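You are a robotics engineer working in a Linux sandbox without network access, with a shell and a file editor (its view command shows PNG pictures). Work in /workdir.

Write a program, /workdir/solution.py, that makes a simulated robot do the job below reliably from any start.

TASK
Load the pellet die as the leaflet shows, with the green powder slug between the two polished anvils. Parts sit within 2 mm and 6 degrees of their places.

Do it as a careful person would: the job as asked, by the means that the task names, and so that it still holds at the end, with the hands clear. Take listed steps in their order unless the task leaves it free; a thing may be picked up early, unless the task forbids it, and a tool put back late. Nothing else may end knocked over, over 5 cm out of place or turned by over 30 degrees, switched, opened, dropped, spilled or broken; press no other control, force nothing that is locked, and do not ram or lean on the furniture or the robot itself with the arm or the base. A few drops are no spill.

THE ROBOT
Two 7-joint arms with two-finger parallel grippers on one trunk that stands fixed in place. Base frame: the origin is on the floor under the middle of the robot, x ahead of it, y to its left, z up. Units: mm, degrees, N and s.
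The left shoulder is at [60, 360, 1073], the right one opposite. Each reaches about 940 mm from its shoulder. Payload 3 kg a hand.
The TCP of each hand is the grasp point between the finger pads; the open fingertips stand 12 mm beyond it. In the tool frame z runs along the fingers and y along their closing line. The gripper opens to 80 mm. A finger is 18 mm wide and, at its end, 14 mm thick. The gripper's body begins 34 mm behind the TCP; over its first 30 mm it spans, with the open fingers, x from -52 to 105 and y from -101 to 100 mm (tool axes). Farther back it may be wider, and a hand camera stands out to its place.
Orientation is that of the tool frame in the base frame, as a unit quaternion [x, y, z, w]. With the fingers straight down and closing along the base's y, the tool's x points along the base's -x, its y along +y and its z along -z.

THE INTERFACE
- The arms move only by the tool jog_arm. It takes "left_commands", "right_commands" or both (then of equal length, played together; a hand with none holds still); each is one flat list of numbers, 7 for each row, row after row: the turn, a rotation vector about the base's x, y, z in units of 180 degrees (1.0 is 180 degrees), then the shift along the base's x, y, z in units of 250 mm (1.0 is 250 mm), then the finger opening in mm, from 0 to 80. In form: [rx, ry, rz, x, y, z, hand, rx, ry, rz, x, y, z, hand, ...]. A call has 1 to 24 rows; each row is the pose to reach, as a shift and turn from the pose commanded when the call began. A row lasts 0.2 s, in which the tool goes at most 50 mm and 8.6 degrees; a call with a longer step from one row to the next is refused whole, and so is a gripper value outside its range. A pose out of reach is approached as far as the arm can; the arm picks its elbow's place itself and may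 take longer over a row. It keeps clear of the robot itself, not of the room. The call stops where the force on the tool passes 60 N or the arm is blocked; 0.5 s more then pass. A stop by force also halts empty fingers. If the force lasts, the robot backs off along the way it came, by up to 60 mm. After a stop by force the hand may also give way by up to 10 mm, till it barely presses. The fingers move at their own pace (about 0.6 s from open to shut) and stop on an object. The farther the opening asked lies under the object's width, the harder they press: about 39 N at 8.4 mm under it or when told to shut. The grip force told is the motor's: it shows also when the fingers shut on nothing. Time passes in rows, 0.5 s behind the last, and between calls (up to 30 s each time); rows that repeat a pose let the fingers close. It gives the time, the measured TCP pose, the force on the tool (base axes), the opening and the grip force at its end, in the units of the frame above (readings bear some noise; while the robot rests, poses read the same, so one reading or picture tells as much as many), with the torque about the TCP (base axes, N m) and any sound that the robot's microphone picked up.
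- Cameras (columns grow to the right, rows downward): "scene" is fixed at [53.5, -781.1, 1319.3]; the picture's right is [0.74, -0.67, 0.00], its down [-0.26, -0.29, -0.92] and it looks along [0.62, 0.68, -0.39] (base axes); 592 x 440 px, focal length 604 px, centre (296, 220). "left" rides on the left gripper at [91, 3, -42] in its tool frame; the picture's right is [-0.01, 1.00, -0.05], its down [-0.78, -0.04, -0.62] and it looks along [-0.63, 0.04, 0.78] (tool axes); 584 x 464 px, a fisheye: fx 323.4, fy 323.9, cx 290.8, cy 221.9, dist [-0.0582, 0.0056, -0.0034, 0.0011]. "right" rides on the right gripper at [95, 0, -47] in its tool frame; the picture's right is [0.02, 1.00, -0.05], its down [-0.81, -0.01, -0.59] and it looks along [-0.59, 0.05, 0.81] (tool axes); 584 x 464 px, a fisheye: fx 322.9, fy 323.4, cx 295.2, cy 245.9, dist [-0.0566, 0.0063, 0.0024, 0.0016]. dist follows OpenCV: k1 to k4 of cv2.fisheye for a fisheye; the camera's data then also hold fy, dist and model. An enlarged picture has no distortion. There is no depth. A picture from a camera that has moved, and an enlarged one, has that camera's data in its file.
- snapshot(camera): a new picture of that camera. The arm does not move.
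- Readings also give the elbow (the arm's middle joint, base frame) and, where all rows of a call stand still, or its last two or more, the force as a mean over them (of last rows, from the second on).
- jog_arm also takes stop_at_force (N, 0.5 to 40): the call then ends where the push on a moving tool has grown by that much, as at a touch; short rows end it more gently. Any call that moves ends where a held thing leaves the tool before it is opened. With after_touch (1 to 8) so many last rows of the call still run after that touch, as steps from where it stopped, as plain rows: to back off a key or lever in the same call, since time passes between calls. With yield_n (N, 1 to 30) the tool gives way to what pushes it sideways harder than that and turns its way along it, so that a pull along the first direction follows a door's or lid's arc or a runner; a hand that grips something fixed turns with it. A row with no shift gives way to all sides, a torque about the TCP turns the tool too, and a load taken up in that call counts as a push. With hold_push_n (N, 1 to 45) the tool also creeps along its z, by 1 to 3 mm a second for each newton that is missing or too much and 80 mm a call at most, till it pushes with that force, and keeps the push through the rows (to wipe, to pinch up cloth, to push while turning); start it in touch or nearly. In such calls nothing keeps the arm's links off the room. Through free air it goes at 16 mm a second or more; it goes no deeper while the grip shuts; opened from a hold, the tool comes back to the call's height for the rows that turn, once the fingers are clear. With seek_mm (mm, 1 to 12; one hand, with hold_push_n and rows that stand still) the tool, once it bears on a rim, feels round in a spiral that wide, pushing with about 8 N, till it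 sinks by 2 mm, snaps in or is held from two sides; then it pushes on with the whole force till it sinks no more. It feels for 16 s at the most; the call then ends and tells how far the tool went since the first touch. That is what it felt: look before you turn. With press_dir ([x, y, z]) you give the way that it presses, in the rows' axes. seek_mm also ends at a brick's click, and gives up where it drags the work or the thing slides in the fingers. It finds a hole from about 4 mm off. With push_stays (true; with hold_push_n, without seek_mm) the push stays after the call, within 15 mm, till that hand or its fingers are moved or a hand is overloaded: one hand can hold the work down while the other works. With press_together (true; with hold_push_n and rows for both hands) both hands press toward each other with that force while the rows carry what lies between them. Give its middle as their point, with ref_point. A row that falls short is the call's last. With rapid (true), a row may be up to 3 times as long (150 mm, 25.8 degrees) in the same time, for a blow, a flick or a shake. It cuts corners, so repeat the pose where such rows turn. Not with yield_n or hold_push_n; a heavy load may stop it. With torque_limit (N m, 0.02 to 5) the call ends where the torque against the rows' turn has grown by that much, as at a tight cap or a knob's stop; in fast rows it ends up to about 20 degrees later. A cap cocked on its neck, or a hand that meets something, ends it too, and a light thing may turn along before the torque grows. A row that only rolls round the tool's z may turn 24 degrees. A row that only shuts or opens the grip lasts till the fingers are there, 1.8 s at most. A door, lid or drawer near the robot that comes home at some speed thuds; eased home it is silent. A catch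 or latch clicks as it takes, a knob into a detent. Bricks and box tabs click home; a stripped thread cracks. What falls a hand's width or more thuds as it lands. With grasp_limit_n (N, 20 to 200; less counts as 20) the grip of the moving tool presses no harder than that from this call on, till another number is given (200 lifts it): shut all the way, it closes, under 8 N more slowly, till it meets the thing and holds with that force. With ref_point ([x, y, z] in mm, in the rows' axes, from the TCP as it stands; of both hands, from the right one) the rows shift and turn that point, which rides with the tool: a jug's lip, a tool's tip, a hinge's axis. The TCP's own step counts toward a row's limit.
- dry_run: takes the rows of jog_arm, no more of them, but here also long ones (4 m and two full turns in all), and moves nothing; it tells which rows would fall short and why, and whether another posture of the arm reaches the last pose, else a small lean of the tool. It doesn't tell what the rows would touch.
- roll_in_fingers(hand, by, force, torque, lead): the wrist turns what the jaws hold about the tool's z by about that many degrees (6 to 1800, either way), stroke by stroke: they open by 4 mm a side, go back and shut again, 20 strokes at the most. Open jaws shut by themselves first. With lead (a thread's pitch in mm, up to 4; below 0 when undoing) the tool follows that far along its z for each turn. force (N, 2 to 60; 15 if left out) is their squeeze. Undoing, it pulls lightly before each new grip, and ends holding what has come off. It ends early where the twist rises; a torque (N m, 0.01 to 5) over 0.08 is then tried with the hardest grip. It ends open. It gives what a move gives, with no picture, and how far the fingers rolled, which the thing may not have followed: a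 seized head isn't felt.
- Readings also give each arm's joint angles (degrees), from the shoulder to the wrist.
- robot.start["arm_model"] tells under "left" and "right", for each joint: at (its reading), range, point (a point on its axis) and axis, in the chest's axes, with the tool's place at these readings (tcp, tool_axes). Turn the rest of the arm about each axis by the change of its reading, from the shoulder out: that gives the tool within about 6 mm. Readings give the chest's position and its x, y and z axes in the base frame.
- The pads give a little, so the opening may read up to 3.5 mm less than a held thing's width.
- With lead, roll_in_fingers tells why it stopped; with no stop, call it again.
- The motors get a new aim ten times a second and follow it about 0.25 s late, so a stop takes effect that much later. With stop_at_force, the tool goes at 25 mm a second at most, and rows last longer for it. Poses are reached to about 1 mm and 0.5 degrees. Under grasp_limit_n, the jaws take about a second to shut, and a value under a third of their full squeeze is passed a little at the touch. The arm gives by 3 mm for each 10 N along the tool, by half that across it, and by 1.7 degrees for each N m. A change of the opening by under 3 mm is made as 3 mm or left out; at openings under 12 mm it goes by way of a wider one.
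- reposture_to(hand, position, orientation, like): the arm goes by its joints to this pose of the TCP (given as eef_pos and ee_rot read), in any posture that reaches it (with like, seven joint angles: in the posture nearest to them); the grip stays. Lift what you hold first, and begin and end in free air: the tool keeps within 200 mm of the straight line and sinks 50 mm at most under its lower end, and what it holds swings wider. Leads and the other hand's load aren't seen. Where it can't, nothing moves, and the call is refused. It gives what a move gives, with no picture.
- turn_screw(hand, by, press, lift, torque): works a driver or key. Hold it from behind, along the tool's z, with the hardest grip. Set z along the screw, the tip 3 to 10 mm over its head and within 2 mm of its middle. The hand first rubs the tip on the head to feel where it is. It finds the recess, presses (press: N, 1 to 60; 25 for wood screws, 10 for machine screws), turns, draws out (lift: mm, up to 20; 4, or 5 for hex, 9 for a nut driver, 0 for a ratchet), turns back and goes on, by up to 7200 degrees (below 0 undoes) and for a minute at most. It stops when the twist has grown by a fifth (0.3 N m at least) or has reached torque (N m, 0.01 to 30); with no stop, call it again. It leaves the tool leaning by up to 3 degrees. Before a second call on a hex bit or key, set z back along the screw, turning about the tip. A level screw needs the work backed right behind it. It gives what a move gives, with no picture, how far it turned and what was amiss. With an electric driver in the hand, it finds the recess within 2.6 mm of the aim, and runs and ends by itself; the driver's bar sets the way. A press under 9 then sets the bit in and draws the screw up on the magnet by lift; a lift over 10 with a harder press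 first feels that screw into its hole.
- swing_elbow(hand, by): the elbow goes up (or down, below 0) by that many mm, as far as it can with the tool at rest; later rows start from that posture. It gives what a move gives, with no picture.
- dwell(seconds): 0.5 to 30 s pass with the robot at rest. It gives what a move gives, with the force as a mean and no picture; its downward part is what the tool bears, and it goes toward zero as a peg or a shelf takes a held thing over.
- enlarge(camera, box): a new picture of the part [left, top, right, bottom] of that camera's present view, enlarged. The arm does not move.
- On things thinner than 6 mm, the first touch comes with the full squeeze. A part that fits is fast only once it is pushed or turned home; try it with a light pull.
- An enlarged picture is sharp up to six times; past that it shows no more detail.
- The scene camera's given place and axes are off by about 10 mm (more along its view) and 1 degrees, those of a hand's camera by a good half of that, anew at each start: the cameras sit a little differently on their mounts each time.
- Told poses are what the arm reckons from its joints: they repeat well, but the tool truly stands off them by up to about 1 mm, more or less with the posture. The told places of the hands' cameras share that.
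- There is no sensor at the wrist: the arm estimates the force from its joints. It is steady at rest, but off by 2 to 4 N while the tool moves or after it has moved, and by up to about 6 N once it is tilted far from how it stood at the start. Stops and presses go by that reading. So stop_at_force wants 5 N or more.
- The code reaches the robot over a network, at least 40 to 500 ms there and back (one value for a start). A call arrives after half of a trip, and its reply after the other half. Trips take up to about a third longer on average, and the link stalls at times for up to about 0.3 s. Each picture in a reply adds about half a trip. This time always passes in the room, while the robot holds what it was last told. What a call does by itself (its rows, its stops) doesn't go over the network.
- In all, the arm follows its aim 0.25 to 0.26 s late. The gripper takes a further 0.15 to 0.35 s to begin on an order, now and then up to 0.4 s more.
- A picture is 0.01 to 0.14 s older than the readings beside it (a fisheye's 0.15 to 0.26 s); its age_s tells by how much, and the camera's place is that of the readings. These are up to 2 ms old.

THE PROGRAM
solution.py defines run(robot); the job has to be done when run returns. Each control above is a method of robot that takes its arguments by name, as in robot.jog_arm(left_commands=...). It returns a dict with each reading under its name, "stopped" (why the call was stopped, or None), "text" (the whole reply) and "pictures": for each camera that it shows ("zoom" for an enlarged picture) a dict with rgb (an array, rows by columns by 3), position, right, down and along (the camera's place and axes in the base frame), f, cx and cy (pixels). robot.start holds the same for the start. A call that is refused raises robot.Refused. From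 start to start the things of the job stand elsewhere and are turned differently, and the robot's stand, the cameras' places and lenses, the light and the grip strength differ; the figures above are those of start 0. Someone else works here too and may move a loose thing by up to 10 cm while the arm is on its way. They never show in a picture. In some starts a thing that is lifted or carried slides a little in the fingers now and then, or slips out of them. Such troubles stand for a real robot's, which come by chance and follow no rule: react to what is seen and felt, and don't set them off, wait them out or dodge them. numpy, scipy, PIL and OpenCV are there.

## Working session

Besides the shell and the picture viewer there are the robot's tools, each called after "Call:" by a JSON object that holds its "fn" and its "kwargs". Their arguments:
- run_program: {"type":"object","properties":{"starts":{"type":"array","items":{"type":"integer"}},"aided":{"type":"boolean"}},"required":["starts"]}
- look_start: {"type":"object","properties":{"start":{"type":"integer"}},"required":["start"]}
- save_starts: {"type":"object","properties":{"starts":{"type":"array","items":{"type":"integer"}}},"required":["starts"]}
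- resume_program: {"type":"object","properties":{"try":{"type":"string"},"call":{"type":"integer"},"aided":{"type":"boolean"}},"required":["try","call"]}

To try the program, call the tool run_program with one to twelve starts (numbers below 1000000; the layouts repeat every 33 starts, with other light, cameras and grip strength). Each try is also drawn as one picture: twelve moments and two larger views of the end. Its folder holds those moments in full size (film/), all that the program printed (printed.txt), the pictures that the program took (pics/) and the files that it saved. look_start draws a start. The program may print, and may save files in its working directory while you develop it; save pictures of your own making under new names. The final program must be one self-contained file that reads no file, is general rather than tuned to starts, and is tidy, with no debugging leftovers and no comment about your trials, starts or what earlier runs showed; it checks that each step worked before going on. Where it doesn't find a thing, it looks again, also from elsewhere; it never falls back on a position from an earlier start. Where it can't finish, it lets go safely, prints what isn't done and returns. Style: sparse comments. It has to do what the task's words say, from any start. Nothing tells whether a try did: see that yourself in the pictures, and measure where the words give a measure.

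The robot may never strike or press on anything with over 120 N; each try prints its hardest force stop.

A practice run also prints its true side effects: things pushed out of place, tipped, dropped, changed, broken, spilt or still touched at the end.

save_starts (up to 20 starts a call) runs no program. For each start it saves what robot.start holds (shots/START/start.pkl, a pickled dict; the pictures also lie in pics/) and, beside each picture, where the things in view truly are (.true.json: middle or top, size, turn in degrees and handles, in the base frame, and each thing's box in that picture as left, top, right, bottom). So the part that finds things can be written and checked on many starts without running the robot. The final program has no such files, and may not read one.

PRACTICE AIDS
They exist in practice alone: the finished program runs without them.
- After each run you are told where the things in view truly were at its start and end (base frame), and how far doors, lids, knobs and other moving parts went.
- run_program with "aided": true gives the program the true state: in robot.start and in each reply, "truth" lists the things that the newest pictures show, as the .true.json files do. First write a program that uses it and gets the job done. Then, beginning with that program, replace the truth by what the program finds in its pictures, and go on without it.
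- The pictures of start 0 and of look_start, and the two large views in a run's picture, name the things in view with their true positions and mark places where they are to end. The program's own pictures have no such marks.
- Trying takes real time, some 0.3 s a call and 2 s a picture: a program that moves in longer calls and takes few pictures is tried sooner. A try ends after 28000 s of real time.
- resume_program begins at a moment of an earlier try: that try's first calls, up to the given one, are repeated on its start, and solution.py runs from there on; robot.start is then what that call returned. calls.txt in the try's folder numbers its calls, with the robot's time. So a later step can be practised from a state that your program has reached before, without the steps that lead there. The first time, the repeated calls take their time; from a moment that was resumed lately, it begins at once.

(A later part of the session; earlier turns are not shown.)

```bash
cd /workdir && ls && ls dev runs && cat dev/base.py && cat dev/vis.py && cat dev/shapes.py
```

```text
dev
pics
runs
shots
solution.py
start0
dev:
base.py
cam.py
exp2.py
m1.png
m2.png
m3.png
mont.py
shapes.py
show.py
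t1.py
t2.py
t3.py
truth.py
vis.py

runs:
003_start0
004_start0
005_start0
006_start0
007_start0
008_start0
009_start0
010_start0
import numpy as np, pickle, time, os
from scipy.spatial.transform import Rotation as Rot
UP=np.array([0,0,1.])
def orient(yaw,tilt=0):
    # yaw: azimuth of the tool's x (camera side); tilt>0 raises the camera
    return (Rot.from_euler('z',yaw,degrees=True)*Rot.from_euler('x',180,degrees=True)*Rot.from_euler('y',tilt,degrees=True)).as_matrix()
def proj(pic,P):
    d=np.asarray(P,float)-pic['position']
    x,y,z=d@np.array(pic['right']),d@np.array(pic['down']),d@np.array(pic['along'])
    if pic.get('model')=='fisheye':
        r=np.hypot(x,y)+1e-12; th=np.arctan2(r,z); k=pic['dist']
        td=th*(1+k[0]*th**2+k[1]*th**4+k[2]*th**6+k[3]*th**8)
        return np.stack([pic['cx']+pic['f']*td*x/r,pic['cy']+pic['fy']*td*y/r],-1)
    return np.stack([pic['cx']+pic['f']*x/z,pic['cy']+pic.get('fy',pic['f'])*y/z],-1)
class B:
    def __init__(s,robot):
        s.r=robot; s.last=dict(robot.start); s.grip={h:s.last[h+'_grip_width'] for h in('left','right')}; s.log=[]; s.lens={}; s.mount={}
        for h in ('left','right'):
            p=robot.start['pictures'].get(h) or robot.snapshot(camera=h)['pictures'][h]
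            s.lens[h]=p; R=s.R(h)
            s.mount[h]=(R.T@(p['position']-s.p(h)),R.T@np.stack([p['right'],p['down'],p['along']],1))
        s.lens['scene']=robot.start['pictures'].get('scene') or robot.snapshot(camera='scene')['pictures']['scene']
    def p(s,h): return np.array(s.last[h+'_eef_pos'])
    def R(s,h): return Rot.from_quat(s.last[h+'_ee_rot']).as_matrix()
    def upd(s,r):
        s.last.update(r); return r
    def move(s,h,p=None,R=None,g=None,step=45,hold=0,**kw):
        d=np.zeros(3) if p is None else np.array(p,float)-s.p(h)
        w=np.zeros(3) if R is None else Rot.from_matrix(R@s.R(h).T).as_rotvec(degrees=True)
        if g is not None: s.grip[h]=g
        n=int(max(1,np.ceil(np.linalg.norm(d)/step),np.ceil(np.linalg.norm(w)/8)))
        done=0
        while done<n:
            m=min(24-hold,n-done); rows=[]
            for i in list(range(1,m+1))+[m]*hold: rows+=list(w*i/n/180)+list(d*i/n/250)+[s.grip[h]]
            r=s.upd(s.r.jog_arm(**{h+'_commands':[float(x) for x in rows]},**kw)); done+=m
            if r['stopped']: print('STOP',r['stopped']); break
        extra=[l for l in r['text'].split('\n') if not l.startswith(('left_','right_','chest','time_s','left joints','right joints'))]
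        if extra: print('   >>',extra)
        return r
    def st(s,h,tag=''):
        l=s.last; print(tag,'t',l['time_s'],l[h+'_eef_pos'],'F',l[h+'_ft_force'],'w',l[h+'_grip_width'],'ff',l[h+'_finger_force'],'q',l[h+'_joint angles'])
    def rec(s,tag,h,pic):
        pic=dict(pic); pic['tag']=tag; pic['hand']=h
        pic['state']={k:v for k,v in s.last.items() if k not in('pictures','text','arm_model')}
        s.log.append(pic); return pic
    def snap(s,h,tag=''):
        r=s.upd(s.r.snapshot(camera=h)); return s.rec(tag,h,r['pictures'][h])
    def cam(s,h):
        if h=='scene': return s.lens[h]
        c=dict(s.lens[h]); R=s.R(h); c['position']=s.p(h)+R@s.mount[h][0]
        c['right'],c['down'],c['along']=(R@s.mount[h][1]).T; return c
    def zoom(s,h,P,rad,tag=''):
        c=s.cam(h); q=proj(c,P); k=c['f']*rad/np.linalg.norm(np.array(P)-c['position'])
        H,W=c['rgb'].shape[:2]; k=min(k,H/2-1)
        q=np.clip(q,k,[W-k,H-k])
        r=s.upd(s.r.enlarge(camera=h,box=[int(q[0]-k),int(q[1]-k),int(q[0]+k),int(q[1]+k)])); return s.rec(tag,h,r['pictures']['zoom'])
    def truth(s,name,src=None):
        return [t for t in (src or s.last).get('truth',[]) if t['name']==name]
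    def save(s,n='log.pkl'): pickle.dump(s.log,open(n,'wb'))
import numpy as np, cv2
from scipy.spatial.transform import Rotation as Rot
from scipy.optimize import least_squares
from scipy.ndimage import map_coordinates
UP=np.array([0,0,1.])
class View:
    def __init__(s,pic):
        s.pic=pic; s.rgb=pic['rgb']; s.p0=np.array(pic['position'],float)
        s.R0=Rot.from_matrix(np.stack([pic['right'],pic['down'],pic['along']],1)).as_matrix()
        s.f0=pic['f']; s.c=np.array([pic['cx'],pic['cy']])-0.5; s.set(np.zeros(6)); s._g={}
    def set(s,e):
        s.p=s.p0+s.R0@e[:3]; s.R=s.R0@Rot.from_rotvec(e[3:6],degrees=True).as_matrix(); s.f=s.f0*(1+(e[6] if len(e)>6 else 0)); return s
    def proj(s,P):
        d=(np.asarray(P)-s.p)@s.R; return s.c+s.f*d[...,:2]/d[...,2:]
    def grad(s,sig):
        if sig not in s._g:
            im=cv2.GaussianBlur(s.rgb.astype(np.float32),(0,0),sig)
            s._g[sig]=[cv2.Sobel(im,cv2.CV_32F,a,1-a,ksize=3)/8*sig for a in(1,0)]
        return s._g[sig]
    def strength(s,q,n,sig):
        gx,gy=s.grad(sig); q=q.astype(np.float32)
        a=cv2.remap(gx,q[...,0],q[...,1],cv2.INTER_LINEAR); b=cv2.remap(gy,q[...,0],q[...,1],cv2.INTER_LINEAR)
        return np.linalg.norm(a*n[...,:1]+b*n[...,1:],axis=-1),np.linalg.norm(a*n[...,1:]-b*n[...,:1],axis=-1)
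    def normals(s,P,T):
        q=s.proj(P); t=s.proj(P+0.1*T)-q; t/=np.linalg.norm(t,axis=-1,keepdims=True); return q,np.stack([-t[...,1],t[...,0]],-1)
    def snap(s,q,n,reach,sig=1.2,thr=1.5):
        o=np.arange(-np.ceil(reach)-1,np.ceil(reach)+1.1,1.0)
        g,gt=s.strength(q[:,None]+o[None,:,None]*n[:,None],n[:,None],sig)
        pk=(g[:,1:-1]>=g[:,:-2])&(g[:,1:-1]>g[:,2:])&(g[:,1:-1]>thr)&(g[:,1:-1]>2*gt[:,1:-1])
        sc=np.where(pk,np.sqrt(g[:,1:-1])*np.exp(-(o[1:-1]/reach)**2),0); j=sc.argmax(1)+1; i=np.arange(len(q))
        a,b,c=g[i,j-1],g[i,j],g[i,j+1]; off=o[j]+0.5*(a-c)/np.minimum(a-2*b+c,-1e-6)
        return q+np.clip(off,-99,99)[:,None]*n,sc.max(1)>0,b
def solid(polys):
    m=np.zeros((1600,500),np.uint8)
    for p in polys: cv2.fillPoly(m,[np.round((np.array(p)+[0,5])*10*16).astype(np.int32)],1,shift=4)
    return cv2.erode(m,np.ones((3,3),np.uint8))
def visible(m,P,eye):
    d=eye-P; d/=np.linalg.norm(d,axis=1,keepdims=True); t=np.r_[np.arange(.3,3,.3),np.arange(3,90,1.)]
    X=P[:,None]+t[None,:,None]*d[:,None]
    r=np.clip(np.round(np.hypot(X[...,0],X[...,1])*10).astype(int),0,499); z=np.clip(np.round((X[...,2]+5)*10).astype(int),0,1599)
    return ~m[z,r].any(1)
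def outline(polys,eye,step=1.0):
    m=solid(polys); P=[];T=[];I=[]; V=[v for p in polys for v in p]; k=0
    az=np.arctan2(eye[1],eye[0]); D=np.hypot(*eye[:2])
    for p in polys:
        for i,(r,z) in enumerate(p):
            if r>0:
                a=np.linspace(0,2*np.pi,int(2*np.pi*r/step),endpoint=False)
                P.append(np.c_[r*np.cos(a),r*np.sin(a),0*a+z]); T.append(np.c_[-np.sin(a),np.cos(a),0*a]); I.append(np.full(len(a),k))
                r2,z2=p[(i+1)%len(p)]
                if abs(r2-r)<.3 and z2-z>3 and D>r:
                    zz=np.arange(z+1,z2-.9,step)
                    for sg in(-1,1):
                        b=az+sg*np.arccos(r/D); P.append(np.c_[0*zz+r*np.cos(b),0*zz+r*np.sin(b),zz]); T.append(np.tile(UP,(len(zz),1))); I.append(np.full(len(zz),k))
            k+=1
    P,T,I=map(np.concatenate,(P,T,I)); v=visible(m,P,eye); return P[v],T[v],I[v]
def score(v,P,T,offs,sig):
    q,n=v.normals(P,T); out=[]
    for i in range(0,len(offs),2000):
        g,gt=v.strength(v.proj(P[None]+offs[i:i+2000,None]),n[None],sig); e=np.maximum(g-1.5*gt,0); out.append((e/(e+4)).mean(1))
    return np.concatenate(out)
def grid(rx,st,rz=0):
    a=np.arange(-rx,rx+1e-6,st); z=np.arange(-rz,rz+1e-6,st); return np.stack(np.meshgrid(a,a,z),-1).reshape(-1,3)
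def draw(v,P,col=(0,0,255),im=None,sc=1):
    if im is None: im=cv2.resize(v.rgb[...,::-1],None,fx=sc,fy=sc,interpolation=cv2.INTER_CUBIC)
    for q in (v.proj(P)+.5)*sc-.5:
        if abs(q).max()<5000: cv2.circle(im,tuple(np.round(q*16).astype(int)),12,col,-1,cv2.LINE_AA,4)
    return im
def cyl(r,h,c): return [(0,0),(r-c,0),(r,c),(r,h-c),(r-c,h),(0,h)]
def refine(v,shape,k,c,reaches=(3,2,1.5),fixz=False):
    c=np.array(c,float)
    for reach in reaches:
        P,T,I=outline(shape,(v.p-c)/k,1); P=P*k; q,n=v.normals(P+c,T); m,ok,st=v.snap(q,n,reach,1.0,2.0)
        ok&=(q.min(1)>3)&(q.max(1)<580); z0=c[2]
        c=least_squares(lambda x:np.r_[((v.proj(P[ok]+x)-m[ok])*n[ok]).sum(1),np.full(300,(x[2]-z0)*30*fixz)],c,loss='cauchy',f_scale=.5).x
    return c,ok.mean()
def locate(v,shape,k,c,rng=4,fixz=True):
    c=np.array(c,float); P,T,I=outline(shape,(v.p-c)/k,2); px=np.linalg.norm(c-v.p)/v.f
    o=grid(rng,px*3); s=score(v,P*k+c,T,o,2.5); c=c+o[s.argmax()]
    P,T,I=outline(shape,(v.p-c)/k,2)
    o=grid(px*12,px,0 if fixz else px*12); s=score(v,P*k+c,T,o,1.2); c=c+o[s.argmax()]
    return refine(v,shape,k,c,fixz=fixz)
def ring(a,b): return [(a+1.5,0),(b-1.5,0),(b,2.5),(b-1.5,5),(a+1.5,5),(a,2.5)]
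SH={'foot':[[(0,0),(39,0),(40,1),(40,19),(39,20),(17,20),(17,25.4),(16.5,26),(17,26.5),(17,30.5),(16.5,31),(11.15,31),(10.2,30.1),(10.2,26.9),(11.1,26),(0,26)]],
'barrel':[[(17.5,0),(24.6,0),(25,.4),(25,6),(24.6,6.4),(25,6.8),(25,47.5),(24.5,48),(11.4,48),(10.25,46.8),(10.25,6),(17.5,6)]],
'anvil':[cyl(9.95,16,.85)],'slug':[cyl(9.6,12,.8)],'plunger':[cyl(9.95,50,1.2)],'large':[ring(17.4,24)],'small':[ring(10.25,17)]}
NM={'foot':'die foot','barrel':'die barrel','anvil':'polished anvil','slug':'green powder slug','plunger':'long plunger','large':'large seal ring','small':'small seal ring'}
def fit5(v,shape,k,c,mask=None):
    x=np.r_[c,0,0]; h=max(z for r,z in shape[0])/2*k*UP
    tf=lambda x,P:Rot.from_rotvec([x[3],x[4],0],degrees=True).apply(P-h)+h+x[:3]
    for reach in (12,8,5,3,2,2):
        R=Rot.from_rotvec([x[3],x[4],0],degrees=True)
        P,T,I=outline(shape,(R.inv().apply(v.p-x[:3]-h)+h)/k,.7); P=P*k; q,n=v.normals(tf(x,P),R.apply(T)); m,ok,st=v.snap(q,n,reach,1.0,2.0)
        vis=(q.min(1)>3)&(q.max(1)<580)
        if mask: vis&=mask(tf(x,P))
        ok&=vis
        x=least_squares(lambda x:((v.proj(tf(x,P[ok]))-m[ok])*n[ok]).sum(1),x,loss='cauchy',f_scale=reach/4).x
    return x,ok.sum()/vis.sum(),tf(x,P[vis])
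```

```bash
cd /workdir && cat dev/exp2.py && cat dev/t3.py && cat dev/show.py dev/mont.py dev/truth.py dev/cam.py && cat runs/010_start0/printed.txt | head -80
```

```text
np.set_printoptions(precision=2,suppress=True,linewidth=150)
def run(robot):
    b=B(robot)
    try: go(b,robot)
    finally: b.save()
def go(b,robot):
    h='left'; k=.95; e=np.array([-4.18,2.9,-15.13,.04,.4,-.46]); zb=858.9
    b.mount[h]=(b.mount[h][0]+b.mount[h][1]@e[:3],b.mount[h][1]@Rot.from_rotvec(e[3:],degrees=True).as_matrix())
    b.move('right',[350,-450,1200])
    b.move(h,[660,200,1000],orient(180))
    def jog(dz,g,n=3,tw=0,ramp=False,**kw): 
        b.grip[h]=g; rows=[]
        for i in range(1,n+1):
            f=i/n if ramp else 1; rows+=[0,0,tw/180*f,0,0,dz/250*f,float(g)]
        if ramp: rows+=rows[-7:]*2
        return b.upd(robot.jog_arm(left_commands=rows,**kw))
    def tr(n):
        return [(t['centre'],t['tilt']) for nn in (NM[n],) for t in b.truth(nn)]
    C={}
    def attempt(n,tip,dx,g,slow,R=orient(180,0)):
        if n not in C: C[n]=np.array(b.truth(NM[n],robot.start)[0]['centre']); C[n][2]=zb+8*k
        c=C[n]; r=max(r for r,z in SH[n][0])*k; off=UP*(12+tip)+R[:,0]*dx
        b.move(h,c+off+UP*12,R,g=round(2*r+8),hold=1)
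        v=View(b.zoom(h,c+UP*2,r*1.3,'top')).set(e); c,sc=locate(v,SH[n],k,c,3); C[n]=c
        errs=[]
        for i in range(5):
            b.move(h,c+off,R,step=6,hold=2); er=b.p(h)-c-off; errs.append(er.round(1).tolist())
            if abs(er).max()<.3: break
        r1=jog(0,g,4)
        if slow:
            for j in range(2): r2=jog(2.5,g,20,0,True)
            jog(4,g,4,0,True)
        else: r2=jog(9,g,6,0,True)
        b.zoom(h,c+UP*6,r*1.4,n); up=tr(n)[0][0][2]
        print(n,'tip',tip,'dx',dx,'g',g,'slow',slow,'|',r1['left_grip_width'],r1['left_finger_force'],'->',b.last['left_grip_width'],b.last['left_finger_force'],tr(n),'UP' if up>870 else '',len(errs),errs[-1],r2['stopped'])
        if up>870: jog(869.5-up,g,6,0,True)
        jog(0,round(2*r+8))
    for dx in (0,5,11,12,12.6): attempt('large',1.2,dx,45,0)
    for dx,g in ((0,45),(5,45),(0,44),(5,44),(5,43)): attempt('large',1.2,dx,g,1)
    for dx,g in ((0,31),(5,31),(5,30)): attempt('small',1.2,dx,g,1)
    for dx in (0,5,11,12,13): attempt('small',1.2,dx,31,0)
import sys,pickle; sys.path.insert(0,'dev')
from vis import *; from mont import mont
np.set_printoptions(precision=2,suppress=True,linewidth=150)
L=pickle.load(open('runs/004_start0/log.pkl','rb'))
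k=.95
foot=[[(0,0),(39,0),(40,1),(40,19),(39,20),(16.4,20),(17,20.6),(17,25.4),(16.4,26),(17,26.6),(17,31.4),(16.4,32),(11.3,32),(10.4,31),(10.4,27),(11.3,26),(0,26)]]
e=np.array([-4.1,2.5,-15,0,.38,-.38,0]); ims=[]; V=[]
c=np.array([730.7,-92,849.])
for i in (2,3,4,5,7,9,10,11):
    v=View(L[i]).set(e); cc,sc=locate(v,foot,k,c,2,False); print(cc,sc); V.append((v,cc))
prof=np.array(foot[0],float); free=np.arange(2,16)
for freef in (0,1):
  for it in range(4):
    obs=[]
    for v,cc in V:
        cc=cc if it==0 and not freef else c
        v.set(e); P,Tn,I=outline([prof],(v.p-cc)/k,1); q,n=v.normals(P*k+cc,Tn); m,ok,st=v.snap(q,n,1.5,.8,2.5)
        ok&=(q.min(1)>3)&(q.max(1)<580)&(Tn[:,2]==0)
        obs.append((v,np.arctan2(P[ok,1],P[ok,0]),I[ok],m[ok],n[ok]))
    def res(x,split=False):
        pr=prof.copy(); pr[free]=x[10:].reshape(-1,2); out=[]
        for v,a,I,m,n in obs:
            v.set(x[:7]); P=np.c_[pr[I,0]*np.cos(a),pr[I,0]*np.sin(a),pr[I,1]]*k+x[7:10]; out.append(((v.proj(P)-m)*n).sum(1))
        if split: return out
        return np.concatenate(out+[(pr-np.array(foot[0])).ravel()*.3,[(pr[4,1]-20)*300, x[6]*(0 if freef else 1e6)]])
    r=least_squares(res,np.r_[e,c,prof[free].ravel()],loss='soft_l1',f_scale=.5,x_scale='jac'); x=r.x; e=x[:7]; c=x[7:10]; prof[free]=x[10:].reshape(-1,2)
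  print('e',e,e[6],'c',c,[float(np.median(abs(z)).round(2)) for z in res(x,True)]); print(prof.T)
  if not freef: e0=e.copy()
SH={'foot':foot,'barrel':[[(11.4,0),(24.5,0),(25,.5),(25,5.5),(24.5,6),(25,6.5),(25,47.5),(24.5,48),(11.4,48),(10.4,47)]],'anvil':[cyl(10,16,1)],'slug':[cyl(9.6,12,.8)],'plunger':[cyl(10,50,1)]}
T={0:('foot',[671,-64,849]),1:('foot',[671,-64,849]),13:('anvil',[629,105,858.6]),14:('barrel',[762,256,858.6]),15:('slug',[667,59,858.6]),16:('anvil',[728,99,858.6]),17:('plunger',[716,31,858.6])}
for i,(n,c) in T.items():
    v=View(L[i]).set(e0); c,sc=locate(v,SH[n],k,c,2,False); print(n,c,sc)
    prof=np.array(SH[n][0],float)
    P,Tn,I=outline([prof],(v.p-c)/k,.5); q,nn=v.normals(P*k+c,Tn); m,ok,st=v.snap(q,nn,2.5,.8,2.5); ok&=Tn[:,2]==0
    a=np.arctan2(P[:,1],P[:,0]); out=[]
    for j in np.unique(I[ok]):
        w=ok&(I==j)
        if w.sum()>15: out.append((tuple(prof[j].tolist()),least_squares(lambda x:((v.proj(np.c_[x[0]*np.cos(a[w]),x[0]*np.sin(a[w]),0*a[w]+x[1]]*k+c)-m[w])*nn[w]).sum(1),prof[j],loss='cauchy',f_scale=.5).x.round(2).tolist()))
    print('   ',out)
import sys,pickle,cv2; sys.path.insert(0,'/workdir/dev')
from mont import mont
L=pickle.load(open(sys.argv[1],'rb')); cols=int(sys.argv[2]); sc=float(sys.argv[3]); sel=sys.argv[4:]
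ims=[]
for i,p in enumerate(L):
    if not sel or str(i) in sel or p['tag'] in sel:
        im=p['rgb'][...,::-1].copy(); cv2.putText(im,f"{i} {p['tag']}",(4,26),0,0.9,(0,255,255),2); ims.append(im)
cv2.imwrite('/workdir/dev/m1.png',mont(ims,cols,sc)); print(len(L),len(ims))
import sys, cv2, numpy as np
def mont(ims, cols, scale=1.0):
    ims=[cv2.resize(i,None,fx=scale,fy=scale,interpolation=cv2.INTER_AREA if scale<1 else cv2.INTER_CUBIC) for i in ims]
    h=max(i.shape[0] for i in ims); w=max(i.shape[1] for i in ims)
    rows=(len(ims)+cols-1)//cols
    out=np.zeros((rows*h,cols*w,3),np.uint8)
    for k,i in enumerate(ims):
        if i.ndim==2: i=cv2.cvtColor(i,cv2.COLOR_GRAY2BGR)
        out[k//cols*h:k//cols*h+i.shape[0],k%cols*w:k%cols*w+i.shape[1]]=i
    return out
if __name__=='__main__':
    out=sys.argv[1]; cols=int(sys.argv[2]); sc=float(sys.argv[3])
    cv2.imwrite(out,mont([cv2.imread(f) for f in sys.argv[4:]],cols,sc))
import json,glob,pickle
def truth(s):
    T={}
    for f in glob.glob(f'/workdir/shots/{s}/pics/*.true.json'):
        for t in json.load(open(f))['things']:
            T[(t['name'],tuple(t['centre']))]=t
    return list(T.values())
import numpy as np, cv2
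def proj(pic,P):
    d=np.asarray(P,float)-pic['position']
    x,y,z=d@np.array(pic['right']),d@np.array(pic['down']),d@np.array(pic['along'])
    if pic.get('model')=='fisheye':
        r=np.hypot(x,y)+1e-12; th=np.arctan2(r,z); k=pic['dist']
        td=th*(1+k[0]*th**2+k[1]*th**4+k[2]*th**6+k[3]*th**8)
        return np.stack([pic['cx']+pic['f']*td*x/r,pic['cy']+pic['fy']*td*y/r],-1)
    return np.stack([pic['cx']+pic['f']*x/z,pic['cy']+pic.get('fy',pic['f'])*y/z],-1)
large tip 1.2 dx 0 g 45 slow 0 | 45.4 2.2 -> 45.1 0.2 [([662.0, 262.0, 869.0], 0)]  5 [-0.3, -0.4, -0.7] None
large tip 1.2 dx 5 g 45 slow 0 | 45.4 1.6 -> 45.1 0.0 [([662.0, 262.0, 869.0], 0)]  5 [0.9, 0.1, 0.9] None
large tip 1.2 dx 11 g 45 slow 0 | 45.1 0.0 -> 45.1 0.0 [([662.0, 262.0, 869.0], 0)]  5 [-0.0, 1.0, -0.3] None
large tip 1.2 dx 12 g 45 slow 0 | 45.1 0.1 -> 45.1 0.3 [([662.0, 262.0, 869.0], 0)]  5 [0.8, 0.2, 0.0] None
large tip 1.2 dx 12.6 g 45 slow 0 | 45.1 0.1 -> 45.1 0.1 [([662.0, 262.0, 869.0], 0)]  4 [0.0, 0.2, 0.2] None
large tip 1.2 dx 0 g 45 slow 1 | 45.4 2.5 -> 45.1 0.1 [([662.0, 262.0, 869.0], 0)]  5 [0.1, 0.8, 0.0] None
large tip 1.2 dx 5 g 45 slow 1 | 45.4 1.8 -> 45.1 0.0 [([662.0, 262.0, 869.0], 0)]  5 [-0.3, -0.4, -0.9] None
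large tip 1.2 dx 0 g 44 slow 1 | 45.4 4.9 -> 45.4 5.4 [([662.0, 261.0, 877.0], 3)] UP 1 [0.1, 0.3, 0.2] None
large tip 1.2 dx 5 g 44 slow 1 | 45.4 4.9 -> 44.2 0.1 [([662.0, 262.0, 870.0], 4)]  2 [-0.1, 0.3, -0.2] stopped in row 22 (left hand): the held thing left the tool; the commanded pose is now the measured one
large tip 1.2 dx 5 g 43 slow 1 | 45.1 7.3 -> 42.6 0.0 [([663.0, 261.0, 871.0], 1)] UP 5 [0.3, -0.1, 0.3] None
small tip 1.2 dx 0 g 31 slow 1 | 31.0 38.0 -> 30.7 0.0 [([660.0, 178.0, 870.0], 5)]  1 [-0.1, -0.1, -0.3] None
small tip 1.2 dx 5 g 31 slow 1 | 31.4 2.2 -> 31.0 1.2 [([660.0, 178.0, 877.0], 5)] UP 3 [-0.2, 0.2, -0.2] None
small tip 1.2 dx 5 g 30 slow 1 | 31.4 4.0 -> 29.8 0.0 [([660.0, 177.0, 870.0], 5)]  5 [-0.3, -0.5, 0.6] stopped in row 6 (left hand): the held thing left the tool; the commanded pose is now the measured one
small tip 1.2 dx 0 g 31 slow 0 | 31.7 3.8 -> 31.0 1.2 [([660.0, 176.0, 871.0], 4)] UP 2 [0.0, -0.3, 0.1] stopped in row 4 (left hand): the held thing left the tool; the commanded pose is now the measured one
small tip 1.2 dx 5 g 31 slow 0 | 32.0 4.5 -> 31.0 0.7 [([660.0, 176.0, 872.0], 3)] UP 1 [-0.2, 0.3, -0.1] stopped in row 4 (left hand): the held thing left the tool; the commanded pose is now the measured one
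small tip 1.2 dx 11 g 31 slow 0 | 31.0 0.1 -> 31.0 0.0 [([660.0, 176.0, 869.0], 0)]  5 [-0.9, -0.2, -0.2] None
small tip 1.2 dx 12 g 31 slow 0 | 31.0 0.1 -> 31.0 0.1 [([660.0, 176.0, 869.0], 0)]  1 [-0.1, -0.0, 0.0] None
small tip 1.2 dx 13 g 31 slow 0 | 31.0 0.0 -> 31.0 0.1 [([660.0, 176.0, 869.0], 0)]  1 [0.2, 0.2, 0.1] None
```

```bash
cd /workdir && python dev/show.py runs/010_start0/log.pkl 3 0.8 0 1 15 17 19 23
```

```text
36 6
```

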